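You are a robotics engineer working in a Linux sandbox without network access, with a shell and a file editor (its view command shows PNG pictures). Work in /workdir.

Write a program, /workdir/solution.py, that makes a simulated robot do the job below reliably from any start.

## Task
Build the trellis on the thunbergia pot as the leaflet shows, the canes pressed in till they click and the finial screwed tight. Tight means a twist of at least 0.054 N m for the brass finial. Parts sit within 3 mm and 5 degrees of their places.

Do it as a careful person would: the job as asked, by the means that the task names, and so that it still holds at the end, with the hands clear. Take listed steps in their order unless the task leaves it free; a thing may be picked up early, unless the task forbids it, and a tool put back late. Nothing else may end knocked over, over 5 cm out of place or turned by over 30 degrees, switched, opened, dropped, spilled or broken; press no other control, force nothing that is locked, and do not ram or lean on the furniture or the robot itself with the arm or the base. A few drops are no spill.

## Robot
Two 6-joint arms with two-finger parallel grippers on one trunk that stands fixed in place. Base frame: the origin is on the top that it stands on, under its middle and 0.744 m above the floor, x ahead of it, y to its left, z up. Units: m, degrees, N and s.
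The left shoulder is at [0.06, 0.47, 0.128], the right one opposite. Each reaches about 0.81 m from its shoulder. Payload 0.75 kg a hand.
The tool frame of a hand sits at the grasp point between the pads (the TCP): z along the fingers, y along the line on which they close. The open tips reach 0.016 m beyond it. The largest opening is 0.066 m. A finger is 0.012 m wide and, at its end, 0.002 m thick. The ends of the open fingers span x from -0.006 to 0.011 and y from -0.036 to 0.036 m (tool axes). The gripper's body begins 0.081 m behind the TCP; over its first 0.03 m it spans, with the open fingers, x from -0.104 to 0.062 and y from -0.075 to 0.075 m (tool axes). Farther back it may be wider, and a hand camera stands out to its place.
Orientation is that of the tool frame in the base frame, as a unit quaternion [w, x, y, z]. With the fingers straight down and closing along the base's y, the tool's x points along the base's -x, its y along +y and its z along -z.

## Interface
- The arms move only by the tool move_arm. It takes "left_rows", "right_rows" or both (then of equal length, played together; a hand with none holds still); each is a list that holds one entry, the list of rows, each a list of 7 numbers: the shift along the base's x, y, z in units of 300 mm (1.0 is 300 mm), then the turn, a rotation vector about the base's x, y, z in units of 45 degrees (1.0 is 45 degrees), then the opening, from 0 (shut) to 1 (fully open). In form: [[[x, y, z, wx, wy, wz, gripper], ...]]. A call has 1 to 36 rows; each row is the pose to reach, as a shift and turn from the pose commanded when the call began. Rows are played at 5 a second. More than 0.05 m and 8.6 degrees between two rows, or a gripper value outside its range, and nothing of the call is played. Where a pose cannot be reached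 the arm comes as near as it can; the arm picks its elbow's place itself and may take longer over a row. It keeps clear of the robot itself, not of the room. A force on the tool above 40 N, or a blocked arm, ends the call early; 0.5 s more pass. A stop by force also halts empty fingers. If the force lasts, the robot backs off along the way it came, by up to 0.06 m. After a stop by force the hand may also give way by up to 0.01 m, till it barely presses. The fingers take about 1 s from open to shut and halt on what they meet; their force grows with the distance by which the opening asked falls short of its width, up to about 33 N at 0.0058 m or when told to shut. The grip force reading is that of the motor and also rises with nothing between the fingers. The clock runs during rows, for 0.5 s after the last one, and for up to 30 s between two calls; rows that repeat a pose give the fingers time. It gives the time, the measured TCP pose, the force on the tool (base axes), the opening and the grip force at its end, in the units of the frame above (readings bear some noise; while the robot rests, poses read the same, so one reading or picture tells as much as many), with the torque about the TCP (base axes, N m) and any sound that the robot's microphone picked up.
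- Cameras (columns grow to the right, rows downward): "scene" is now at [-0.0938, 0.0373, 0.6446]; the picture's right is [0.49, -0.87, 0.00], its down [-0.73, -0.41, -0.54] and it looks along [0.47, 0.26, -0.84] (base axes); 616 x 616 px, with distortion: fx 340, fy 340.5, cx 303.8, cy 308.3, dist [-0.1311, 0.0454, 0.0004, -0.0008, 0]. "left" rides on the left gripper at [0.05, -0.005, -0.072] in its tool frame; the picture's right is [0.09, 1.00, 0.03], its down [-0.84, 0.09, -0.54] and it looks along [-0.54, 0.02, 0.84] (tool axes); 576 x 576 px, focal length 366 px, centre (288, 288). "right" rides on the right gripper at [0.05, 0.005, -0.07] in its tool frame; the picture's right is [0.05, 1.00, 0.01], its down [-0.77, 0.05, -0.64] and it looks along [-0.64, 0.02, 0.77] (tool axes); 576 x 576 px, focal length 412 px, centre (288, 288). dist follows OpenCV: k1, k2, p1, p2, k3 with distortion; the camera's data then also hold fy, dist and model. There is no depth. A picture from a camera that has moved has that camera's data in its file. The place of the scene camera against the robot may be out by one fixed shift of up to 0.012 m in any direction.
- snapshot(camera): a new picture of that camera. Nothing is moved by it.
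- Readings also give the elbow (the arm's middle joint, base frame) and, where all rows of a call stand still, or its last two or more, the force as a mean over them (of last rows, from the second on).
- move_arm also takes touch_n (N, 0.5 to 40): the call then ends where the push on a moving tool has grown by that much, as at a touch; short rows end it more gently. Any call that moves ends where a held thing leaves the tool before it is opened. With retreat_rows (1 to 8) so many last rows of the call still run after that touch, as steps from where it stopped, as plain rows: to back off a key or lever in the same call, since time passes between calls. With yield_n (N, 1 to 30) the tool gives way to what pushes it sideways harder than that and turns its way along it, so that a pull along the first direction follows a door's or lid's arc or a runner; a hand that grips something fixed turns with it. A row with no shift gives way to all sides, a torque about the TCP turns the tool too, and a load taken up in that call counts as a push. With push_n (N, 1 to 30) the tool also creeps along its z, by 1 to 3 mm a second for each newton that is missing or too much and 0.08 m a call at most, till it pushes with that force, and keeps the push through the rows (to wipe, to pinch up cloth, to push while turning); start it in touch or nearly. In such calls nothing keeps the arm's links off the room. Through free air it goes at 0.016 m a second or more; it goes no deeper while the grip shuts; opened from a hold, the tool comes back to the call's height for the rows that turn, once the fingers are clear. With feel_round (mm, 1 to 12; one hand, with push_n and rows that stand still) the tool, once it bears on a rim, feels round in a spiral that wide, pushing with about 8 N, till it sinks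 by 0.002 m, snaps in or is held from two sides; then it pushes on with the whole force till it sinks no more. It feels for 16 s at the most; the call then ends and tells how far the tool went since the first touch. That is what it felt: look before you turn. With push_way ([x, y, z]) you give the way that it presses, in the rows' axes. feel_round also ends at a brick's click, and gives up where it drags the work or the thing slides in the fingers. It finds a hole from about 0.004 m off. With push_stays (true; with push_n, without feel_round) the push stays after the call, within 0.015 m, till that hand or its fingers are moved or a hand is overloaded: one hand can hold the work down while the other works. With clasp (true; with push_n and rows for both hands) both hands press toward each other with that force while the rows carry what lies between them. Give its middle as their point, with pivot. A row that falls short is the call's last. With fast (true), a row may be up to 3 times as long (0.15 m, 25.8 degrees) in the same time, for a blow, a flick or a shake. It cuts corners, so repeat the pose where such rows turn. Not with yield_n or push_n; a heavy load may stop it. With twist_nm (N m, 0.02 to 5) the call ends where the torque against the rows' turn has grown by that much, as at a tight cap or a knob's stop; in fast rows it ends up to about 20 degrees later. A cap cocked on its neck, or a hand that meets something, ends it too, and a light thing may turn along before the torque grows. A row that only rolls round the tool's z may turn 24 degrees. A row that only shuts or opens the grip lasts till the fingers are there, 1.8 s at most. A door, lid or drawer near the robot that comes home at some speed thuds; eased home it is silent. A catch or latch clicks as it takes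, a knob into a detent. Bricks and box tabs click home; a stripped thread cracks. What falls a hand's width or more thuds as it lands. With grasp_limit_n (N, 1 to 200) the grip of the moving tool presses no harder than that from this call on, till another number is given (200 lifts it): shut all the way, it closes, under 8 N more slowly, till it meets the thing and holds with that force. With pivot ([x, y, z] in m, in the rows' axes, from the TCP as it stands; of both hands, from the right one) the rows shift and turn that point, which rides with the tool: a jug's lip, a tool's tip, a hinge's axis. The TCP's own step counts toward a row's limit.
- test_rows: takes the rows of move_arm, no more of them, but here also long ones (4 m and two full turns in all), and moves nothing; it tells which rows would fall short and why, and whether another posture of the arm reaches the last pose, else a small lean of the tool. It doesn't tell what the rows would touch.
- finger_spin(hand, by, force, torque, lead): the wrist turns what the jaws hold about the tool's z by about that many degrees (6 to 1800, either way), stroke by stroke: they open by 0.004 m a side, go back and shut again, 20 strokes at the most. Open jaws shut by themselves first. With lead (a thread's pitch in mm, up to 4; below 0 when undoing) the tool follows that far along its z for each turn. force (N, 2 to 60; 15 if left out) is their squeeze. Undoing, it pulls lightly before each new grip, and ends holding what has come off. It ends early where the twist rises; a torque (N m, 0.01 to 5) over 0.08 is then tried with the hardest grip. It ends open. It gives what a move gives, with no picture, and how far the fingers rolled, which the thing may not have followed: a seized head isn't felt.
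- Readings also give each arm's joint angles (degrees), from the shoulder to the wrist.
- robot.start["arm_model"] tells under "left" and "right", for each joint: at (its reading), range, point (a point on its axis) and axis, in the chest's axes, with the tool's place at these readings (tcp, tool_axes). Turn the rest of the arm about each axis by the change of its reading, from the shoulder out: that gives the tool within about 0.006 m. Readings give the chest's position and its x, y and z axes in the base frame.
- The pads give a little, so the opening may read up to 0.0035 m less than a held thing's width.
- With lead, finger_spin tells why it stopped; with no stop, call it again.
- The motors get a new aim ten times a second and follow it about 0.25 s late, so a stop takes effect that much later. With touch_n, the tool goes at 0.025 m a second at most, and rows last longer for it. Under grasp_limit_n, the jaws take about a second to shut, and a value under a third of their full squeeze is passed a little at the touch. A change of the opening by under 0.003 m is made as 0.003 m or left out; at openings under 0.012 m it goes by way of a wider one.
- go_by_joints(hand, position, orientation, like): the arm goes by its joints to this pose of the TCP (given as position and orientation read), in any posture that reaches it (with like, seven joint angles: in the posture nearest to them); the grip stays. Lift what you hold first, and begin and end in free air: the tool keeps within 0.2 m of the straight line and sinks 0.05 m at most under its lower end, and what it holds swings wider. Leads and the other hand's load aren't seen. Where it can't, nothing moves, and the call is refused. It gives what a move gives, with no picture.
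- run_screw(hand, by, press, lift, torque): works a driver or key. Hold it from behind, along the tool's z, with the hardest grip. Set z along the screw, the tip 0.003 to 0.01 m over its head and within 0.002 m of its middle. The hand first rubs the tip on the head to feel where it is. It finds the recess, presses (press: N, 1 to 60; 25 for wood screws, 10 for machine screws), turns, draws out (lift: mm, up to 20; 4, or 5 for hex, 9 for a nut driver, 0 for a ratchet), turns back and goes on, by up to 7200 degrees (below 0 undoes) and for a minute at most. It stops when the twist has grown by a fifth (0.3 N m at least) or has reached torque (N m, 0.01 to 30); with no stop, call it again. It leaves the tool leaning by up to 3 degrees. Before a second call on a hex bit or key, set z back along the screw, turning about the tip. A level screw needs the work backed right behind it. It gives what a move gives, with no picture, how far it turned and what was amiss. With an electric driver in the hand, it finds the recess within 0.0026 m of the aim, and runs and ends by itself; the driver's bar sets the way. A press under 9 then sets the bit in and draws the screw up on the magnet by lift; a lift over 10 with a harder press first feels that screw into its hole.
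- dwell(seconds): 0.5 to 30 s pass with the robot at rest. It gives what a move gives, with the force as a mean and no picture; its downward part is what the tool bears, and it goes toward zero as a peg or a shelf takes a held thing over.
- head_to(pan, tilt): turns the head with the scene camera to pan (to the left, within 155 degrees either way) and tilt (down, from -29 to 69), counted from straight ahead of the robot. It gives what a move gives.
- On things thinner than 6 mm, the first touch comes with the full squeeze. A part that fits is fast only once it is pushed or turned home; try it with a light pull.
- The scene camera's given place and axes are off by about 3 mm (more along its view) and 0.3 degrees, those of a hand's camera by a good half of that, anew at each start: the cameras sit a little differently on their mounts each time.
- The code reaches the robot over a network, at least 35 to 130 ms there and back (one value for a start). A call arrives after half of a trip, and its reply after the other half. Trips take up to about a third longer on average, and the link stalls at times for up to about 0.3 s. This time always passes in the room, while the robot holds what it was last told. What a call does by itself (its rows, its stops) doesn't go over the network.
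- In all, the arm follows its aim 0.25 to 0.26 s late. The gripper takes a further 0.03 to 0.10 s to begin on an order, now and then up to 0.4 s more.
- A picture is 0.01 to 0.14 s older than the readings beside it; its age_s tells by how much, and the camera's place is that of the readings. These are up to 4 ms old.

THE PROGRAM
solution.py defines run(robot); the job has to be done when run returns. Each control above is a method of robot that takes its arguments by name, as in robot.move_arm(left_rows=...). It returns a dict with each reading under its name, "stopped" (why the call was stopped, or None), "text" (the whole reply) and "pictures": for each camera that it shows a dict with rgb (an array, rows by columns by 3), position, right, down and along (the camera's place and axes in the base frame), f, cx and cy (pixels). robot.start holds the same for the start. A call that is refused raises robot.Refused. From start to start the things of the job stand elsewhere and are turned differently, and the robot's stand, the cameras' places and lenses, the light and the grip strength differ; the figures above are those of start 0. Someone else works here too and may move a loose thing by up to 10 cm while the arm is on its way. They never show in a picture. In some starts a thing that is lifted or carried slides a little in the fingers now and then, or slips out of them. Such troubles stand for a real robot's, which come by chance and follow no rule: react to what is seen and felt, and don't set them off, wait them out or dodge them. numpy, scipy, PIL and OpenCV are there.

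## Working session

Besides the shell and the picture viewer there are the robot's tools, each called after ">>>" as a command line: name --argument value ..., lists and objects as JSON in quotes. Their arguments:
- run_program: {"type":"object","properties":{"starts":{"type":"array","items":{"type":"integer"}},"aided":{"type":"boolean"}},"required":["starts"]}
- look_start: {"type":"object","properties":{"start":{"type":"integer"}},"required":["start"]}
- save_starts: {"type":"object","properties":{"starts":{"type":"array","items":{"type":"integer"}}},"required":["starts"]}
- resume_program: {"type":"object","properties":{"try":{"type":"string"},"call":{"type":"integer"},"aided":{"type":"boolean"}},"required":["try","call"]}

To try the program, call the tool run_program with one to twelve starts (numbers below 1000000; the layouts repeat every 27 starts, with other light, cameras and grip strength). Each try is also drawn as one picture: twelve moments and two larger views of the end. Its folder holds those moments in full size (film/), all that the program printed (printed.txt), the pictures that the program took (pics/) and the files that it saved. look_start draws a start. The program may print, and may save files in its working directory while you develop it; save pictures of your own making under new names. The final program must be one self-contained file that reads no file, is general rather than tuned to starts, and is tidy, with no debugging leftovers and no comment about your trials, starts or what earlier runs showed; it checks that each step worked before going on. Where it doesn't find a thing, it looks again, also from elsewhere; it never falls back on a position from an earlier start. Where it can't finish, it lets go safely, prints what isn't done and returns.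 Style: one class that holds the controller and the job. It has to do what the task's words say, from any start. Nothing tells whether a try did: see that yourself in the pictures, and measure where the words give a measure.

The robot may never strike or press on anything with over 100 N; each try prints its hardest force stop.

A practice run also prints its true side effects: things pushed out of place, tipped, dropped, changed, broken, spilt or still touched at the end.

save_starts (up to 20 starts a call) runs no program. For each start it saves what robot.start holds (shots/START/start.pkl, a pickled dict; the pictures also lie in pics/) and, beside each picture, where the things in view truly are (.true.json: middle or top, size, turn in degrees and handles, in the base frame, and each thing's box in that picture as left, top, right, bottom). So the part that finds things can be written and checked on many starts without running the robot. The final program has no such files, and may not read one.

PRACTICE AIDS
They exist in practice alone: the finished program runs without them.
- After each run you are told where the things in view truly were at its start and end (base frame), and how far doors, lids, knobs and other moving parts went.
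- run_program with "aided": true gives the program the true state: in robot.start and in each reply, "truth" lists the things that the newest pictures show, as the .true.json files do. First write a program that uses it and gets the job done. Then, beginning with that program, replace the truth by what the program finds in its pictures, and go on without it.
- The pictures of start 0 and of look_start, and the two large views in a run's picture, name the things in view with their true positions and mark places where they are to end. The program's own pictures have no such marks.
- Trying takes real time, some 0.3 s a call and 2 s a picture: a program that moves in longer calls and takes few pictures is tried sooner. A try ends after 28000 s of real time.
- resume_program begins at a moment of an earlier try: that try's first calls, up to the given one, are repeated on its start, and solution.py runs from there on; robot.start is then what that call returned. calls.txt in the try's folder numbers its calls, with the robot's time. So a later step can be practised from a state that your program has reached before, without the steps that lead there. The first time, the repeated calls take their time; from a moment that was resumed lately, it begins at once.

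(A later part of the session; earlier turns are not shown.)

```bash
cd /workdir/dev && cat src/8_job*; cat tail_dbg.py; cat build.sh
```

```text
    # Handling

    def cheapest(self, name, costs):
        """The hand and the further indices of the least of these costs of getting at a thing."""
        require(np.isfinite(costs).any(), f"no hand gets at the {name}")
        side, *indices = np.unravel_index(costs.argmin(), costs.shape)
        return HANDS[side], *indices

    def reach_for(self, hand, name, tool):
        """Puts the open fingers around a thing, at this pose in the thing's frame."""
        def goal(behind):
            return self.pose(name) @ tool @ shift(0, 0, -behind)

        self.calibrate(hand)
        self.opening[hand] = self.scale * self.things[name].part.width + TAKE_SPARE
        self.travel(hand, goal(0.05))
        self.loosen(name, NUDGE)
        self.observe(hand, name)
        self.settle(hand, goal(0.04), within=0.002)
        self.line(hand, goal(0))
        self.measure(hand, self.look(hand), name)
        self.settle(hand, goal(0), within=0.001)

    def shut_on(self, hand, name):
        self.set_opening(hand, 0.0)
        width = self.scale * self.things[name].part.width
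        require(0.8 < self.read[hand + "_opening"] / width < 1.2, f"the fingers missed the {name}")

    def take(self, name, onward):
        """Picks a thing up in the way that costs least, with the onward costs by hand and grip."""
        part = self.things[name].part
        hand, way, spin = self.cheapest(name, self.taking_costs(name, part.grips) + onward[:, :, None])
        hold = turn("z", part.spins[spin]) @ shift(self.scale * part.grips[way].hold)
        self.reach_for(hand, name, hold @ part.grips[way].tool)
        self.shut_on(hand, name)
        held = inverse(self.tool(hand)) @ self.pose(name) @ hold
        # The pads have centred the part and laid its axis flat between them.
        held[:3, :3] = Rotation.align_vectors(held[:3, 2] * [1, 0, 1], held[:3, 2])[0].as_matrix() @ held[:3, :3]
        held[1, 3] = 0
        self.put(name, hand, self.tool(hand) @ held @ inverse(hold), spread([1, 0.2, 1], [0.6, 2, 1]))
        self.rise(hand, 0.045)

    def carrying_costs(self, hand, poses):
        """Poses of the held thing, spun about its axis; the tool's poses for them; their costs."""
        name = self.held(hand)
        spun = (np.reshape(poses, (-1, 1, 4, 4)) @ [turn("z", spin) for spin in self.things[name].part.spins])
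        tools = spun @ inverse(self.pose(name)) @ self.tool(hand)
        level, costs = abs(tools[..., 2, 1]) < 0.15, np.full(spun.shape[:2], np.inf)
        costs[level] = self.rate(hand, tools[level], self.posts(), self.read[hand + "_opening"] + RELEASE_SPARE)
        return spun, tools, costs

    def fetch(self, name, seat):
        """Gets a thing into a hand that can bring it to its seat, if need be by way of a free place on the table."""
        for _ in range(3):
            if self.base(name) == "table":
                if lean(self.pose(name)) > 30:
                    self.inspect(name)
                onward = self.placing_costs(name, self.pose_of(seat))[:, 0]
                if np.isinf(self.taking_costs(name, self.things[name].part.grips).min(axis=2) + onward).all():
                    _, costs, later = self.stopovers(name, seat)
                    onward = (costs + later[:, None]).min(axis=1)
                self.take(name, onward)
            hand = self.base(name)
            require(hand, f"the {name} isn't found")
            if (self.measure(hand, self.look(hand), name)
                    and np.isfinite(self.carrying_costs(hand, self.pose_of(seat))[2]).any()):
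                return hand
            self.lay_down(hand)
        raise RuntimeError(f"no hand gets the {name} to its seat")

    def lay_down(self, hand):
        """Puts the held thing on the table, where it can best be taken to the next seat from."""
        name = self.held(hand)
        poses, _, later = self.stopovers(name, self.next_seat)
        spun, tools, costs = self.carrying_costs(hand, poses)
        costs += later.clip(max=30)[:, None]
        pose = spun.reshape(-1, 4, 4)[self.best(hand, tools.reshape(-1, 4, 4), costs.ravel())]
        self.travel(hand, self.holding(hand, pose, 0.04))
        self.settle(hand, self.holding(hand, pose, 0.008), within=0.003)
        self.push(hand, 4)
        self.release(hand, "table", pose, ON_TABLE)

    def holding(self, hand, pose, height):
        """The tool's pose that has the held thing at a height over a pose."""
        return shift(height * UP) @ pose @ inverse(self.pose(self.held(hand))) @ self.tool(hand)

    def release(self, hand, support, pose, deviations):
        name = self.held(hand)
        self.put(name, support, pose, deviations)
        self.set_opening(hand, self.scale * self.things[name].part.width + RELEASE_SPARE)
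        self.back_off(hand)
        self.renew(hand + " wander", WANDER)

    def pose_of(self, seat):
        return self.pose(seat.support) @ shift(self.scale * seat.place)

    def offset(self, name, seat):
        """How far a thing is beside and above its seat, and by how much it leans."""
        local = inverse(self.pose_of(seat)) @ self.pose(name)
        return np.hypot(*local[:2, 3]), local[2, 3], lean(local)

    def sits(self, name, seat, above, beside=0.003):
        return (self.base(name) and self.base(seat.support)
                and all(np.abs(self.offset(name, seat)) < (beside, above, 1500 * beside)))

    def place(self, name, seat):
        """Lowers a thing into or onto its seat, and lets go of it once it has gone far enough."""
        hand = self.fetch(name, seat)
        _, tools, costs = self.carrying_costs(hand, self.pose_of(seat))
        choice = self.best(hand, tools[0], costs[0])
        spin, clear = turn("z", seat.part.spins[choice]), self.scale * seat.depth + 0.0035

        def goal(height):
            return self.holding(hand, self.pose_of(seat) @ spin, height)

        self.travel(hand, goal(clear + seat.hover))
        self.loosen("pot", NUDGE / 3)
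        for height, within in ((clear + seat.hover / 2, 0.0015), (clear, 0.0006)):
            self.observe(hand, *seat.guides)
            require(lean(inverse(tools[0, choice]) @ goal(0)) < 12, f"the {name} has turned in the fingers")
            self.settle(hand, goal(height), (inverse(self.tool(hand)) @ self.pose(name))[:3, 3], within)
        self.line(hand, goal(seat.short), step=0.004)
        self.push(hand, seat.force)
        require(self.clicked or self.gone_in(hand, seat), f"the {name} didn't go in")
        above = np.clip(self.offset(name, seat)[1], 0, seat.short)
        self.release(hand, seat.support, shift(above * UP) @ self.pose_of(seat), PERCHED)
        if not self.clicked:
            self.observe(hand, *seat.guides, name)

    def gone_in(self, hand, seat):
        """Whether the held thing has sunk into its seat; in doubt, whether that comes along with a light pull."""
        name, view = self.held(hand), self.look(hand)
        self.loosen(hand + " wander", FLEX / 2)
        for other in (*seat.guides, name):
            self.measure(hand, view, other)
        beside, above, _ = self.offset(name, seat)
        if beside < 0.007 and above < (seat.short + seat.depth) / 2 + 0.001:
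            return True
        if seat is not FINIAL_SEAT:
            return False
        self.settle(hand, shift(0.007 * UP) @ self.tool(hand), within=0.001)
        self.loosen("crown", 2 * PERCHED)
        self.observe(hand, "hoop", "crown")
        lifted = self.offset("crown", CROWN_SEAT)[1] > 0.003
        if lifted:
            self.push(hand, 8)
            self.put("crown", "hoop", self.pose_of(CROWN_SEAT), PERCHED)
        return lifted

    def press(self, name):
        """Presses on the top of a cane with the shut fingertips, harder and harder."""
        tilts = np.repeat([0, 10, 20, 30, 40], 24)
        tips = np.array([turn("z", 15 * index) @ from_above(tilt)
                         @ shift(-PAD_MIDDLE - 0.0035 * (tilt > 0), 0, -FINGER_REACH) for index, tilt in enumerate(tilts)])

        def over(height):
            return shift(apply(self.pose(name), self.scale * CANE_LENGTH * UP) + height * UP)

        costs = {hand: self.rate(hand, over(0.006) @ tips, self.posts(), 0.0, 0.025) + tilts / 15 for hand in HANDS}
        hand = min(HANDS, key=lambda hand: costs[hand].min() + 5 * self.switch_cost(hand))
        tip = tips[self.best(hand, over(0.006) @ tips, costs[hand] / 2)]
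        self.calibrate(hand)
        self.opening[hand] = 0.03
        self.travel(hand, over(0.02) @ tip)
        self.observe(hand, name)
        self.set_opening(hand, 0.0)
        self.settle(hand, over(0.003) @ tip)
        self.line(hand, over(-0.002) @ tip)
        self.push(hand, 16, 24, 30)
        self.settle(hand, over(0.025) @ tip, within=0.004)

    # The job

    @property
    def next_seat(self):
        return next((seat for seat in SEATS if seat.title not in self.done), FINIAL_SEAT)

    def next_cane(self):
        """The cane for the next seat, chosen so that the later seats can be served too."""
        loose = [name for name in filter(self.base, CANES) if name not in self.done.values()]
        require(loose, "no loose cane is found")
        begun = [name for name in loose if self.things[name].support not in LOOSE]
        if begun:
            return begun[0]
        seats = [self.pose("pot") @ shift(self.scale * (seat.place + (seat.support == "hoop") * HOOP_SEAT.place))
                 for seat in CANE_SEATS if seat.title not in self.done]
        placing = self.placing_costs(loose[0], seats[:len(loose)])
        costs = np.transpose([(self.taking_costs(name, CANE.grips).min(axis=2)[:, None] + placing).min(axis=(0, 2))
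                              for name in loose]).clip(max=20)
        # A cane that is hemmed in now may be free later, so the next seat's cost counts most.
        costs[0] *= 2
        return loose[linear_sum_assignment(costs)[1][0]]

    def set_cane(self, seat):
        name = self.next_cane()
        if self.base(name) in HANDS or not self.sits(name, seat, 0.008):
            self.clicked = False
            self.place(name, seat)
        if not self.clicked:
            self.press(name)
        require(self.clicked, f"the {name} didn't click")
        self.put(name, seat.support, self.pose_of(seat), np.zeros(6))
        return name

    def set_ring(self, seat):
        name, self.clicked = "hoop" if seat is HOOP_SEAT else "crown", False
        if self.things[name].support == seat.support:
            self.examine(name, seat)
        if self.base(name) in HANDS or not self.sits(name, seat, 0.003):
            self.place(name, seat)
        require(self.sits(name, seat, 0.003), f"the {name} doesn't sit right")
        return name

    def set_finial(self, seat):
        if self.base("finial") in HANDS or not self.sits("finial", seat, seat.depth + 0.003, 0.006):
            self.clicked = False
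            self.place("finial", seat)
        self.screw(seat)
        self.examine("finial", seat)
        require(self.sits("crown", CROWN_SEAT, 0.003), "the crown has come off its seat")
        require(self.sits("finial", seat, 0.0015), "the finial isn't down on the crown")
        return "finial"

    def examine(self, name, seat):
        """Measures from the side how a thing sits."""
        hand = self.face(self.middle(name), 0.18, 60)
        self.loosen(name, PERCHED)
        self.observe(hand, *filter(self.base, seat.guides), name)

    def screw(self, seat):
        """Turns the finial about its own axis, stroke by stroke, till two strokes in a row find it tight."""
        costs = self.taking_costs("finial", SCREWING_GRIPS) + np.c_[[way.cost for way in SCREWING_GRIPS]]
        worst = np.maximum.accumulate(np.stack([np.roll(costs, step, axis=2) for step in range(21)], axis=3), axis=3)
        hand, way, spin, steps = self.cheapest("finial", worst + 40 / (np.arange(21) + 0.1))
        tool = shift(self.scale * SCREWING_GRIPS[way].hold) @ SCREWING_GRIPS[way].tool
        arc = np.array([turn("z", FINIAL.spins[spin - step]) @ tool for step in range(steps + 1)])
        self.reach_for(hand, "finial", arc[0])
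        idle = twists = self.stroke(hand, arc[:8], np.inf)
        screwed, tight = 0.0, 0
        while tight < 2:
            require(screwed < THREAD + 3 * PITCH, "the finial doesn't get tight")
            self.follow(hand, self.joints_for(hand, self.pose("finial") @ shift(0.004 * UP) @ arc[len(twists)::-1]))
            self.loosen("pot", NUDGE / 3)
            self.loosen("finial", PERCHED / 3)
            self.observe(hand, "finial", "crown")
            self.settle(hand, self.pose_of(seat) @ shift(max(0, THREAD - screwed) / 2 * UP) @ arc[0], within=0.001)
            self.shut_on(hand, "finial")
            most = np.median(idle) + TWIST
            twists = self.stroke(hand, arc, most)
            tight = 0 if twists[-1] <= most else tight + 1 if len(twists) < 3 else 1
            idle, screwed = idle + twists, screwed + len(twists) * PITCH / len(FINIAL.spins)
            self.set_opening(hand, self.scale * FINIAL.width + TAKE_SPARE)
        self.back_off(hand)

    def stroke(self, hand, arc, most):
        """Goes along an arc in steps, till it strays or the twist at the wrist passes most; gives the twists."""
        def twist(readings):
            return readings[hand + "_torque"] @ -self.read_tool(hand)[:3, 2]

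        self.renew(hand + " wander", WANDER)
        step, centre = inverse(arc[0]) @ arc[1], inverse(arc[0])[:3, 3]
        start, twists = apply(self.tool(hand), centre), []
        for _ in arc[1:]:
            self.line(hand, self.tool(hand) @ step)
            twists.append(twist(self.read))
            if twists[-1] > most - TIGHT / 2:
                twists[-1] = np.mean([twist(self.call("dwell", seconds=0.5)) for _ in range(6)])
            if twists[-1] > most or np.linalg.norm(apply(self.tool(hand), centre) - start) > 0.0035:
                break
        return twists

    def recover(self):
        """Frees the working hand, surveys the table, and takes up again what has come undone."""
        hand = self.working
        if hand:
            self.failed_aims.append(self.aim)
            if self.held(hand) and self.clicked:
                self.release(hand, self.next_seat.support, self.pose_of(self.next_seat), PERCHED)
            with suppress(RuntimeError):
                if self.held(hand):
                    self.rise(hand, 0.03)
                else:
                    wider = min(FULL_OPENING, self.read[hand + "_opening"] + RELEASE_SPARE)
                    self.set_opening(hand, max(self.opening[hand], wider))
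                    self.back_off(hand)
            self.renew(hand + " wander", WANDER)
        self.survey()
        for name, seat in (("hoop", HOOP_SEAT), ("crown", CROWN_SEAT)):
            if not self.sits(name, seat, 0.003):
                self.done.pop(seat.title, None)

    def fill(self, seat):
        require(self.base(seat.support), f"the {seat.support} isn't found")
        step = self.set_cane if seat.part is CANE else self.set_finial if seat.part is FINIAL else self.set_ring
        self.done[seat.title], self.clicked = step(seat), False

    def build(self):
        self.search("scene", make_view(self.robot.start["pictures"]["scene"]))
        setbacks, sure = [], False
        while len(self.done) < len(SEATS) and setbacks.count(self.next_seat.title) < ATTEMPTS:
            try:
                if not sure:
                    self.recover()
                self.fill(self.next_seat)
                sure = True
            except (RuntimeError, self.robot.Refused) as setback:
                print(f"Setback with {self.next_seat.title}: {setback}")
                setbacks.append(self.next_seat.title)
                sure = False
        for hand in 3 * HANDS:
            with suppress(RuntimeError, self.robot.Refused):
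                if self.held(hand):
                    self.lay_down(hand)
                self.park(hand)
        undone = [seat.title for seat in SEATS if seat.title not in self.done]
        print("Not done: " + "; ".join(undone) if undone else "The trellis is built.")


def run(robot):
    TrellisBuilder(robot).build()


# ================= development hooks (never in the final file)
import pickle as _pk, time as _tm, traceback as _tb
np.set_printoptions(linewidth=200, suppress=True, precision=2)
MM = np.array([1e3] * 3 + [57.3] * 3)
NAMES = {"pot": "thunbergia pot", "hoop": "trellis hoop", "crown": "trellis crown", "finial": "brass finial", "cane": "trellis cane"}


class Debug(TrellisBuilder):
    def __init__(self, robot):
        self.log, self.n, self.lines, self.truth = [], 0, [], robot.start.get("truth")
        self.calls, self.moves = 0, []
        global print
        def print(*a, show=print):
            self.say(*a)
            show("%d %s" % (self.calls, " ".join(map(str, a))[:260]))
        if "RESUME" in globals():
            import base64, zlib
            blob, self.read = _pk.loads(zlib.decompress(base64.b64decode(RESUME)))
            self.restore(blob)
            self.robot, self.n = robot, 0
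        else:
            super().__init__(robot)

    def say(self, *a):
        self.lines.append("%4d %6.1f " % (self.calls, self.read["time"]) + " ".join(str(x) for x in a))

    def call(self, control, **arguments):
        if self.read["time"] > globals().get("CAP", 2200):
            raise TimeoutError("cap")
        key = next((k for k in arguments if k.endswith("_rows")), None)
        if key and getattr(self, "drop_in", None) is not None:
            rows = arguments[key][0]
            if self.drop_in < len(rows):
                k, self.drop_in = self.drop_in, None
                wide = (self.read[key[:-4] + "opening"] + 0.012) / FULL_OPENING
                rows = rows[:k] + [r[:6] + [wide] for r in rows[k:k + 3]]
                self.read = self.robot.move_arm(**{key: [rows + rows[-1:] * 2]})
                self.calls += 1
                self.say("INJECTED DROP", self.held(key[:-5]), np.round(np.array(self.read[key[:-4] + "position"]) * 1e3))
                arguments = {key: [[[0] * 7] * 4]}
            else:
                self.drop_in -= len(rows)
        try:
            return super().call(control, **arguments)
        finally:
            r = self.read
            self.calls += 1
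            extra = [l for l in r["text"].split("\n") if not l.startswith(("left_", "right_", "time", "chest", "head", "stopped")) and "joints allow" not in l and not l.startswith("stops so")]
            opts = {k: v for k, v in arguments.items() if not k.endswith(("rows", "way", "limit_n"))}
            if r["stopped"] or extra or opts:
                h = "left" if "left_rows" in arguments or arguments.get("hand") == "left" else "right"
                self.say("  call", control, opts, "STOPPED " + r["stopped"] if r["stopped"] else "", "|", " / ".join(extra)[:300], "F", r[h + "_ft_force"], *(["T", r[h + "_torque"]] if "twist_nm" in opts else []))

    def look(self, camera):
        r = self.robot.snapshot(camera=camera)
        self.calls += 1
        self.truth = r.get("truth", self.truth)
        v = make_view(r["pictures"][camera])
        self.n += 1
        v.number, v.canvas = self.n, r["pictures"][camera]["rgb"].copy()
        cv2.imwrite("v%03d.jpg" % v.number, v.canvas[..., ::-1], [1, 85])
        self.log.append((self.n, camera, {k: x for k, x in r["pictures"][camera].items() if k != "rgb"},
                         {k: x for k, x in self.read.items() if k not in ("pictures", "text")}, r.get("truth"), self.dump(), r.get("taken")))
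        return v

    def dump(self):
        return _pk.dumps({k: v for k, v in self.__dict__.items() if k not in ("robot", "log", "lines", "read", "things", "last", "truth", "moves", "tried", "next_seat")} |
                         {"seat": self.next_seat.title, "things": {n: dict(vars(t), part=[k for k, m in globals().items() if m is t.part][0]) for n, t in self.things.items()}})

    def restore(self, blob):
        d = _pk.loads(blob)
        things = d.pop("things")
        if "done" not in d:
            d["done"] = {x.title: "" for x in SEATS[:([x.title for x in SEATS] + [None]).index(d.get("seat")) % 11]}
            d["done"].update({x.title: n for x, n in zip(CANE_SEATS, d["clicked"])}); d["clicked"] = False
        self.__dict__.update(d)
        self.things = {n: SimpleNamespace(**{"former": ("table", shift(-UP)), **t, "part": globals()[t["part"]]}) for n, t in things.items()}

    def match(self, camera, view, name, tries=1):
        self.last = super().match(camera, view, name, tries)
        if getattr(self, "tried", None) is not None:
            self.tried.append(self.last)
        return self.last

    def draw(self, view, f):
        if f.count and hasattr(view, "canvas"):
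            for px, gd in zip(f.pixels, f.good):
                cv2.circle(view.canvas, tuple(np.int32(px * 16)), 12, (0, 255, 255) if gd else (255, 0, 0), -1, shift=4)
            cv2.imwrite("v%03d.jpg" % view.number, view.canvas[..., ::-1], [1, 85])

    def measure(self, camera, view, name, *a, **k):
        before = self.seen_from(camera, view, name)
        self.tried = []
        ok = super().measure(camera, view, name, *a, **k)
        fs, self.tried = self.tried, None
        f = fs[np.argmax([x.merit - 0.04 * i for i, x in enumerate(fs)])]
        d = to_vector(inverse(before) @ self.seen_from(camera, view, name)) * MM
        self.say("  v%03d" % getattr(view, "number", 0), camera, name, "ok" if ok else "FAIL", "share %s n %d surprise %.0f" % ("/".join("%.2f" % x.merit for x in fs), f.count, f.surprise), "moved", d.round(1), self.versus(name))
        self.draw(view, f)
        return ok

    def versus(self, name):
        ts = [t for t in self.truth or [] if t["name"] == NAMES.get(name.split()[0])]
        if not ts:
            return ""
        h = {"pot": 0.093, "hoop": HOOP_HEIGHT / 2, "crown": STUD_TOP / 2, "finial": FINIAL_LENGTH / 2, "cane": CANE_LENGTH / 2}[name.split()[0]]
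        c = apply(self.pose(name), h * self.scale * UP)
        t = min(ts, key=lambda t: np.linalg.norm(t["centre"] - c))
        return "| est-truth %s lean %.1f/%s" % (((c - t["centre"]) * 1e3).round(1), lean(self.pose(name)), t["tilt"])

    def settle(self, hand, goal, point=(0, 0, 0), *a, **k):
        self.misses = (goal, point, [])
        try:
            super().settle(hand, goal, point, *a, **k)
        finally:
            trail, self.misses = self.misses[2], None
            self.say("  settle", *trail)

    def follow(self, hand, waypoints, *a, **k):
        rec = [hand, self.joints(hand), self.way[hand], self.slack[hand], np.array(waypoints)]
        super().follow(hand, waypoints, *a, **k)
        self.moves.append(rec + [self.joints(hand), self.way[hand], bool(getattr(self, "misses", None))])

    def line(self, hand, goal, *a, **k):
        ok = super().line(hand, goal, *a, **k)
        if getattr(self, "misses", None):
            self.misses[2].append(((apply(self.tool(hand), self.misses[1]) - apply(goal, self.misses[1])) * 1e3).round(1))
        return ok

    def find(self, camera, view, name, support, poses, deviations):
        self.tried = []
        ok = super().find(camera, view, name, support, poses, deviations)
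        f, self.tried = max(self.tried, key=lambda f: f.merit), None
        if support != "block" or not ok:
            self.say("  v%03d" % getattr(view, "number", 0), camera, "find", name, support, "ok" if ok else "no", "merit %.2f n %d" % (f.merit, f.count), (poses[0][:3, 3] * 1e3).round(), self.versus(name) if ok else "")
        self.draw(view, f)
        return ok

    def stroke(self, hand, arc, most):
        c = inverse(arc[0])[:3, 3]; p = apply(self.tool(hand), c)
        t = super().stroke(hand, arc, most)
        self.say("  STROKE most %.0f" % (most * 100), "of", len(arc) - 1, ":", *np.round(np.array(t) * 100).astype(int), "strayed", ((apply(self.tool(hand), c) - p) * 1e3).round(1))
        return t

    def recover(self):
        self.say("RECOVER")
        super().recover()

    def fill(self, seat):
        self.say("STEP", seat.title)
        return super().fill(seat)

    def travel(self, hand, goal):
        self.say("  travel", hand, (goal[:3, 3] * 1e3).round(), "tilt %.0f" % (180 - lean(goal)), "q", np.degrees(self.joints_for(hand, goal)[0]).round())
        super().travel(hand, goal)

    def set_opening(self, hand, opening, *a, **k):
        super().set_opening(hand, opening, *a, **k)
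        self.say("  opening %.1f -> %.1f" % (opening * 1e3, self.read[hand + "_opening"] * 1e3), self.read[hand + "_gripper_force"])

    def offset(self, name, seat):
        o = super().offset(name, seat)
        if o[0] < 0.03:
            self.say("  offset", name, "%.1f %.1f %.1f" % (o[0] * 1e3, o[1] * 1e3, o[2]))
        return o

    def finish(self):
        self.say("scale %.4f table %.1f" % (self.scale, self.table * 1e3))
        for h in HANDS:
            self.say(h, "joints", np.degrees(self.value(h + " joints")), "camera", self.value(h + " camera") * MM, "slack", np.degrees(self.slack[h]))
        open("trace.txt", "w").write("\n".join(self.lines) + "\n")
        _pk.dump(self.moves, open("moves.pkl", "wb"))
        _pk.dump(self.log, open("log.pkl", "wb"))


def run(robot):
    b = Debug(robot)
    try:
        experiment(b) if "experiment" in globals() else b.build()
    except Exception:
        b.say(_tb.format_exc())
        print(_tb.format_exc()[-90:])
    b.finish()
#!/bin/bash
# usage: build.sh [tail files...]  -> /workdir/solution.py ; always also writes dev/lib.py (no tail)
cd /workdir/dev
cat src/[0-9]_*.py > lib.py
cat lib.py "$@" > ../solution.py
python3 -c "import ast;ast.parse(open('../solution.py').read())"
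```

```bash
cd /workdir/dev; ls; ls ../runs 2>/dev/null | tail -5; ls ..
```

```text
a.png
after.txt
b.png
base0.py
before.txt
build.sh
crown.png
dump.py
e1.py
e2.py
e3.py
e4.py
e5.py
e6.py
e7.py
ed.py
ef.py
exp1.py
exp10.py
exp11.py
exp12.py
exp13.py
exp14.py
exp15.py
exp2.py
exp3.py
exp4.py
exp5.py
exp6.py
exp7.py
exp8.py
exp9.py
finial.png
fits.pkl
geo.py
hoop.png
last.py
layouts.py
lib.py
lib4.py
m0.png
m1.png
m1.txt
m2.png
m2.txt
mo.py
mock.py
mont.py
mv.py
o0.txt
o1.txt
o2.txt
poses23.pkl
reach.py
replay.py
res_tail.py
resume.py
src
src_ctx2
src_ctx5
src_ctx6
src_ctx7
src_run029
src_run033
t1.py
t10.py
t11.py
t12.py
t13.py
t14.py
t15.py
t16.py
t17.py
t18.py
t19.py
t2.py
t20.py
t21.py
t22.py
t23.py
t3.py
t30.py
t31.py
t32.py
t33.py
t34.py
t35.py
t36.py
t37.py
t4.py
t40.py
t41.py
t42.py
t43.py
t44.py
t45.py
t45b.py
t45c.py
t46.py
t47.py
t47b.py
t48.py
t5.py
t50.py
t51.py
t52.py
t53.py
t54.py
t55.py
t6.py
t7.py
t8.py
t9.py
tail_dbg.py
tr.py
tw.py
vc.py
vm.py
033_start49
033_start50
033_start51
033_start52
033_start53
dev
pics
runs
shots
solution.py
start0
```

```bash
cd /workdir/dev && for f in ed.py tr.py vm.py vc.py last.py replay.py resume.py; do echo "## $f"; cat $f; done; wc -l mock.py exp15.py
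```

```text
## ed.py
def sub(f,a,b,n=1):
    f='/workdir/dev/src/'+f if '/' not in f else f
    s=open(f).read(); assert s.count(a)==n,(f,a,s.count(a)); open(f,'w').write(s.replace(a,b))
def between(f,a,b,new):
    """replace from a up to (not including) b"""
    f='/workdir/dev/src/'+f if '/' not in f else f
    s=open(f).read(); assert s.count(a)==1,(f,a,s.count(a)); i=s.index(a); j=s.index(b,i+1) if b else len(s); open(f,'w').write(s[:i]+new+s[j:])
## tr.py
"""tr.py RUN_START a-b [a-b..] : trace lines by call number, compact;  tr.py RUN_START : setbacks"""
import sys,re,glob
run,st=sys.argv[1].split('_'); L=open(f'/workdir/runs/{int(run):03d}_start{st}/trace.txt').read().split('\n')
def short(l):
    l=re.sub(r'^\s*(\d+)\s+[\d.]+\s+',r'\1 ',l); l=re.sub(r'\s+',' ',l).replace('[ ','[').replace(' ]',']').replace('share ','').replace('surprise','s').replace('est-truth','e').replace('moved ','').replace('-0. ','0 ').replace('. ',' ').replace('.]',']')
    return l.replace(' ok','').replace('left','L').replace('right','R').replace('call move_arm ','')[:330]
for r in sys.argv[2:]:
    a,b=map(int,r.split('-'))
    for l in L:
        m=re.match(r'\s*(\d+)\s',l)
        if m and a<=int(m[1])<=b and ' offset ' not in l and not ('scene' in l and ' ok ' in l and 'find' not in l): print(short(l))
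    print('--')
## vm.py
import sys,cv2,numpy as np,glob
# vm.py RUN cols size n1 n2 ...
_r=sys.argv[1].split('_'); run=glob.glob('/workdir/runs/%03d_*%s'%(int(_r[0]),'start'+_r[1] if _r[1:] else ''))[0]; cols=int(sys.argv[2]); S=int(sys.argv[3])
ims=[]
for n in sys.argv[4:]:
    crop=n.endswith('c'); n=n.rstrip('c')
    im=cv2.imread(f'{run}/v{int(n):03d}.jpg')
    if crop: im=im[0:300,138:438]
    im=cv2.resize(im,(S,S),interpolation=cv2.INTER_AREA if S<im.shape[0] else cv2.INTER_CUBIC); cv2.putText(im,n,(5,S-8),0,0.6,(0,255,255),2); ims.append(im)
while len(ims)%cols: ims.append(np.zeros_like(ims[0]))
cv2.imwrite('/workdir/dev/m0.png',np.vstack([np.hstack(ims[i:i+cols]) for i in range(0,len(ims),cols)]))
## vc.py
"""vc.py RUN cols size k:name ... -> re-fit and show zoomed crops"""
from replay import *
ims=[]
for a in sys.argv[4:]:
    k,name=a.split(':'); name=name.replace('_',' ')
    b,v,c=at(sys.argv[1],int(k)); b.loosen(name,spread([2,2,0],[0,0,2]) if b.base(name)=='table' else SLIDE*0)
    f=b.match(c,v,name); px=project(v,apply(f.pose,b.things[name].part.bulk[:,:3])) if not f.count else f.pixels
    m=(px.min(0)+px.max(0))/2; h=int(max(np.ptp(px,axis=0).max()/2+25,40)); H=v.raw.shape[0]; h=min(h,H//2)
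    x,y=np.clip(m.astype(int),h,H-h); S=int(sys.argv[3])
    im=cv2.resize(overlay(v,f,S/(2*h),(x-h,y-h,x+h,y+h)),(S,S)); cv2.putText(im,'%s %.2f'%(a,f.share),(5,S-8),0,.5,(255,255,0),2); ims.append(im)
mont(ims,int(sys.argv[2]))
## last.py
"""last.py RUN size starts.. : montage of the last picture of each"""
import sys,glob,cv2,numpy as np
ims=[]
for s in sys.argv[3:]:
    f=sorted(glob.glob('/workdir/runs/%03d_start%s/v*.jpg'%(int(sys.argv[1]),s)))[-1]; im=cv2.resize(cv2.imread(f),(int(sys.argv[2]),)*2,interpolation=cv2.INTER_CUBIC); cv2.putText(im,s,(5,25),0,.8,(0,255,255),2); ims.append(im)
n=3 if len(ims)>4 else 2
ims+=[0*ims[0]]*(-len(ims)%n)
cv2.imwrite('m0.png',np.vstack([np.hstack(ims[i:i+n]) for i in range(0,len(ims),n)]))
## replay.py
"""offline helpers: rebuild the Debug controller at a logged snapshot"""
import pickle,glob,cv2,numpy as np,types,sys
src=open('/workdir/dev/lib.py').read()+open('/workdir/dev/tail_dbg.py').read()
exec(compile(src,'sol','exec'),globals())
def rundir(n): r=str(n).split('_'); return glob.glob('/workdir/runs/%03d_*%s'%(int(r[0]),'start'+r[1] if r[1:] else ''))[0]
_L={}
def logof(n):
    if n not in _L: _L[n]=pickle.load(open(rundir(n)+'/log.pkl','rb'))
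    return _L[n]
def at(n,k):
    """controller state just before picture k was used, its view, camera name"""
    e=logof(n)[k-1]; s=Debug.__new__(Debug); s.restore(e[5]); s.read=e[3]; s.lines=[]; s.log=[]; s.truth=e[4]
    f=sorted(x for x in glob.glob(rundir(n)+'/pics/*.png')+glob.glob(rundir(n)+'/pics/*.jpg') if not x.split('/')[-1].startswith('000_'))[k-1]
    pic=dict(e[2],rgb=cv2.imread(f)[...,::-1].copy()); v=make_view(pic); v.raw=pic['rgb']; v.pic=pic
    return s,v,e[1]
def overlay(v,f,zoom=1,box=None):
    im=v.raw; x0,y0,x1,y1=box or (0,0,im.shape[1],im.shape[0])
    im=cv2.resize(im[y0:y1,x0:x1],None,fx=zoom,fy=zoom,interpolation=cv2.INTER_CUBIC)
    for ff in f if isinstance(f,list) else [f]:
      if ff.count:
        for px,gd in zip(ff.pixels,ff.good): cv2.circle(im,tuple(np.int32(((px-[x0,y0]+.5)*zoom-.5)*16)),20,(0,255,255) if gd else (255,0,0),-1,shift=4)
    return im
def mont(ims,cols,out='/workdir/dev/m0.png',S=None):
    ims=[cv2.resize(i,(S,S),interpolation=cv2.INTER_AREA) if S else i for i in ims]
    while len(ims)%cols: ims.append(np.zeros_like(ims[0]))
    cv2.imwrite(out,np.vstack([np.hstack(ims[i:i+cols]) for i in range(0,len(ims),cols)])[...,::-1])
## resume.py
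"""resume.py RUN K -> writes res_tail.py (state at picture K) and prints the call number"""
import sys,pickle,glob,base64,zlib
_r=sys.argv[1].split('_'); run=glob.glob('/workdir/runs/%03d_*%s'%(int(_r[0]),'start'+_r[1] if _r[1:] else ''))[0]; e=pickle.load(open(run+'/log.pkl','rb'))[int(sys.argv[2])-1]
open('res_tail.py','w').write('\n\nRESUME = "%s"\n'%base64.b64encode(zlib.compress(pickle.dumps((e[5],e[3])))).decode())
print(run.split('/')[-1],'call',pickle.loads(e[5])['calls'])
  60 mock.py
  29 exp15.py
  89 total
```

```bash
cd /workdir/dev && for s in 34 41 42 43 46 47 48 49 50 51 52 53; do echo "== $s"; grep -v "^$" ../runs/033_start$s/printed.txt | cut -c1-150 | head -8; done; python3 tr.py 33_51 330-372 | cut -c1-220 | head -70
```

```text
== 34
400 Setback with the finial on the crown: the finial didn't go in
816 The trellis is built.
== 41
392 Setback with the crown on the canes: the crown slipped out of the left hand
856 The trellis is built.
== 42
341 Setback with the crown on the canes: the crown doesn't show where it was
749 The trellis is built.
== 43
347 Setback with the finial on the crown: no hand gets at the finial
693 The trellis is built.
== 46
59 Setback with the second cane in the pot: the cane 5 didn't go in
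878 The trellis is built.
== 47
375 Setback with the finial on the crown: the left arm fell short of its aim
429 Setback with the finial on the crown: the finial didn't go in
970 The trellis is built.
== 48
914 The trellis is built.
== 49
130 Setback with the fourth cane in the pot: the cane 5 didn't go in
916 The trellis is built.
== 50
772 The trellis is built.
== 51
32 Setback with the first cane in the pot: the cane 4 didn't go in
440 Setback with the finial on the crown: the crown doesn't show where it was
449 Setback with the finial on the crown: the crown doesn't show where it was
458 Setback with the finial on the crown: the crown doesn't show where it was
467 Setback with the finial on the crown: the crown doesn't show where it was
476 Setback with the finial on the crown: the crown doesn't show where it was
484 Setback with the finial on the crown: the crown doesn't show where it was
492 Setback with the finial on the crown: the crown doesn't show where it was
== 52
672 The trellis is built.
== 53
315 Setback with the finial on the crown: the finial slipped out of the left hand
340 Setback with the finial on the crown: the finial slipped out of the left hand
361 Setback with the finial on the crown: the finial slipped out of the left hand
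631 The trellis is built.
333 settle [0.2 -0.4 -2.5] [0.4 0.8 -0.4] [0.3 0.2 2.1] [-0.5 -0.3 -1.2]
335 {'push_n': 16} | heard: snap F [2.2, -3.1, 18.1]
337 settle [1 -2 -8]
337 STEP the fourth cane in the hoop
337 travel L [118 79 114] tilt 20 q [73 14 97 15 78 -115]
340 v073 L cane 2 0.92 n 88 s 1 [-0.1 1.1 0.2 0 -0.4 1.5] | e [8.1 -4.8 0] lean 0.8/0
341 settle [-0.2 -0.1 1.1]
343 v074 L cane 2 0.90 n 120 s 0 [0.3 0 -0.1 0 0 0.2] | e [8.3 -4.8 -0] lean 0.8/0
345 settle [-1.2 0 -2.9] [0.5 0.9 -0.9]
346 opening 0.0 -> 9.7 32.9
347 settle [-0.5 0.6 -0.6]
348 v075 L cane 2 0.92 n 98 s 1 [-1 -0.2 0.3 -0.2 1.1 -0.1] | e [7.7 -5.6 -0.4] lean 0.5/0
348 travel L [357 20 254] tilt 19 q [55 26 50 2 87 -23]
351 v076 L cane 2 0.91 n 98 s 1 [0.4 0 0.2 0 -0.2 0.1] | e [5.9 -5.1 1.2] lean 0.8/1
351 v076 L pot 0.93 n 68 s 0 [-0.5 0 0.1 0 0 -0.2] | e [7.4 -4.8 -0.3] lean 0.4/0
351 v076 L hoop 0.87/0.88 n 227 s 1 [0 0 -0.3 0 0 -0.1] | e [7.1 -4.8 -0.9] lean 0.6/0
352 settle [0.6 -0.1 -2.9]
353 v077 L cane 2 0.93 n 100 s 1 [0.3 -0.1 -0.1 0 -0.2 0] | e [6 -5.2 1.1] lean 0.6/0
353 v077 L pot 0.90 n 75 s 0 [0 0 -0.1 0 0 0.1] | e [7.4 -4.8 -0.3] lean 0.4/0
353 v077 L hoop 0.88/0.89 n 233 s 1 [0.1 -0.1 -0.2 0 0 -0] | e [7.2 -4.8 -0.9] lean 0.6/0
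359 settle [1.2 0.4 1.1] [1.2 -1.3 0.5] [0.7 -0.9 0.3] [-1.8 1 3.1] [0.4 1.4 -0.3] [0.9 0.1 -0.1]
361 {'push_n': 10} | F [2.0, -2.5, 10.9]
363 v078 L pot 0.92 n 68 s 0 [0.2 0 0.3 0 0 0.1] | e [7.5 -4.8 -0.3] lean 0.4/0
363 v078 L hoop 0.91 n 235 s 1 [0 -0.1 -0.3 0 -0.1 -0.1] | e [7.2 -5.9 -0.9] lean 0.6/0
363 v078 L cane 2 0.86/0.88 n 70 s 1 [0.1 0.2 0.1 0.1 -0.5 -0] | e [7.2 -4.3 1.3] lean 1.4/1
364 opening 19.1 -> 19.6 0.1
366 settle [-0.7 -1.6 -11.9] [0.7 -0.3 0.6]
367 v079 L pot 0.94 n 79 s 1 [-0.5 -0.2 0.2 0 0.1 0.2] | e [7.4 -4.8 -0.3] lean 0.4/0
367 v079 L hoop 0.95 n 254 s 2 [0.2 -0.1 -0.6 0 0 -0.1] | e [7.1 -4.9 -0.9] lean 0.6/0
367 v079 L cane 2 0.94 n 91 s 1 [-0.5 0.1 -1.8 0.5 0.7 0] | e [7.1 -5.6 -0.4] lean 1.0/0
367 travel L [356 21 265] tilt 20 q [55 26 49 3 88 -22]
369 v080 L cane 2 0.93 n 95 s 0 [0.3 -0.1 -0.3 0.1 0.1 -0] | e [7.2 -5.9 -0.7] lean 1.2/0
370 opening 0.0 -> 0.0 26.1
--
```

```bash
cd /workdir/dev && python3 tr.py 33_51 405-460 | cut -c1-220 | head -50; python3 vm.py 33_51 3 400 91 92 93 94 95 96
```

```text
409 settle [-0.6 -0.5 -0.2] [-0.6 -0.5 -0.2] [0.6 1.2 -0.3] [-0.4 -0.9 0.7] [-1 -0.8 -0.4] [0.5 0.2 -0.1]
411 {'push_n': 12} | F [4.5, -2.6, 12.2]
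413 v086 L pot 0.94 n 64 s 0 [0.4 0.4 0.5 0.1 -0.1 0.1] | e [6.6 -5.7 -0.6] lean 0.4/0
413 v086 L hoop 0.20/0.92 n 255 s 3 [0.7 -0.6 2.7 -0.7 -1.2 0] | e [7.1 -6.5 -3] lean 1.1/2
413 v086 L crown 0.90/0.90 n 515 s 0 [0.1 0.1 0.1 0.2 -0.2 -0.1] | e [6.8 -6.1 -2.2] lean 1.8/3
414 opening 29.9 -> 29.9 0.3
415 settle [0.6 -2.4 -5.9]
416 v087 L pot 0.91 n 77 s 0 [0 0.1 0 0 0 -0] | e [6.6 -5.6 -0.6] lean 0.4/0
416 v087 L hoop 0.90/0.92 n 184 s 2 [0.1 -0.4 -0.9 0 0.5 0.1] | e [6 -5.8 -0.7] lean 0.6/0
416 v087 L crown 0.89/0.89 n 530 s 3 [1.4 -1.5 -0.6 0.6 0.7 0] | e [5.7 -6.4 -0.4] lean 0.5/0
416 STEP the finial on the crown
416 travel R [201 -33 189] tilt 45 q [87 4 104 -47 54 80]
420 v088 R pot 0.72/0.75/0.76 n 221 s 6 [7.2 -23.8 -20 -1.5 3.9 -5.3] | e [5.6 -6.7 -0.7] lean 0.4/0
420 travel R [339 -107 247] tilt 30 q [46 1 90 19 64 -30]
422 v089 R pot 0.93 n 196 s 2 [-1 -3.3 -2.4 -0.8 0.5 0.3] | e [5.2 -7.2 -0.4] lean 0.4/0
422 travel R [328 -148 128] tilt 60 q [34 -2 134 101 36 -119]
424 v090 R pot 0.82/0.81/0.82 n 214 s 2 [-1.4 1.9 -0.5 0 0.3 0.2] | e [5.8 -6.5 -0.5] lean 0.4/0
424 travel R [311 -117 117] tilt 0 q [54 17 88 3 76 43]
426 v091 R find finial table merit 0.84 n 62 [319 -128 4] | e [4 -4.3 -0.4] lean 90.0/90
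426 travel R [333 -109 62] tilt 10 q [52 30 78 3 83 5]
428 v092 R finial 0.84/0.82/0.87 n 80 s 1 [0.2 -2.6 0.3 -1.1 0.1 0] | e [5.9 -5 -0.4] lean 90.0/90
429 settle [0.8 0.5 0.7]
431 v093 R finial 0.92 n 130 s 8 [-2.2 0.2 -1.2 0 -0.1 0] | e [6.4 -4.6 0.1] lean 90.1/90
433 settle [0 0.2 -2.6] [-0.7 -0.3 -0.6]
434 opening 0.0 -> 20.9 33.1
435 settle [-0.3 -0.2 -4]
436 v094 R finial 0.95 n 82 s 1 [-1.5 -0.4 -0.1 -0.1 0.4 0.1] | e [6 -5.1 0.2] lean 90.7/90
436 travel R [380 72 308] tilt 80 q [74 30 63 -78 60 91]
440 v095 R finial 0.97 n 84 s 1 [-0.3 0.1 -0.2 0.1 0.1 0] | e [7.8 -4.3 -1.6] lean 0.8/1
440 v095 R hoop FAIL 0.00/0.00/0.00 n 0 s 0 [0 0 0 0 0 -0] | e [7.3 -4.3 -0.2] lean 0.5/0
440 v095 R crown FAIL 0.51/0.00/0.40 n 21 s 3 [0 0 0 0 0 -0] | e [6.9 -4.7 0.1] lean 0.5/0
440 Setback with the finial on the crown: the crown doesn't show where it was
440 RECOVER
441 settle [1.1 2.3 1.6]
445 STEP the finial on the crown
446 v097 R finial 0.95 n 84 s 0 [-0.1 0 0.1 -0.1 0 0] | e [3 -5.5 -0.4] lean 75.4/75
446 travel R [391 66 308] tilt 81 q [42 30 63 84 60 -85]
449 v098 R finial 0.95 n 84 s 0 [-0.1 0 -0.1 0 0 0.1] | e [7.7 -3.9 -1.7] lean 0.6/1
449 v098 R hoop FAIL 0.00/0.00/0.00 n 0 s 0 [0 0 0 0 0 0] | e [7.8 -4.8 -0.4] lean 0.2/0
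449 v098 R crown FAIL 0.35/0.33/0.44 n 44 s 9 [0 0 0 0 0 -0] | e [7.5 -5 0] lean 0.5/0
449 Setback with the finial on the crown: the crown doesn't show where it was
449 RECOVER
450 settle [-0.8 1.7 -2.4]
454 STEP the finial on the crown
455 v100 R finial 0.97 n 85 s 0 [0 0 0 0 0.1 -0] | e [3.6 -5.2 -0.4] lean 74.9/74
455 travel R [381 70 308] tilt 81 q [71 23 75 -82 44 95]
458 v101 R finial 0.96 n 82 s 1 [-0.1 0.1 -0.1 0 -0.2 0.1] | e [7.9 -3.7 -1.5] lean 0.7/1
458 v101 R hoop FAIL 0.00/0.00/0.00 n 0 s 0 [0 0 0 0 0 -0] | e [7.8 -4.9 -0.5] lean 0.1/0
458 v101 R crown FAIL 0.00/0.35/0.36 n 15 s 8 [0 0 0 0 0 0] | e [7.4 -5 -0.1] lean 0.5/0
458 Setback with the finial on the crown: the crown doesn't show where it was
```

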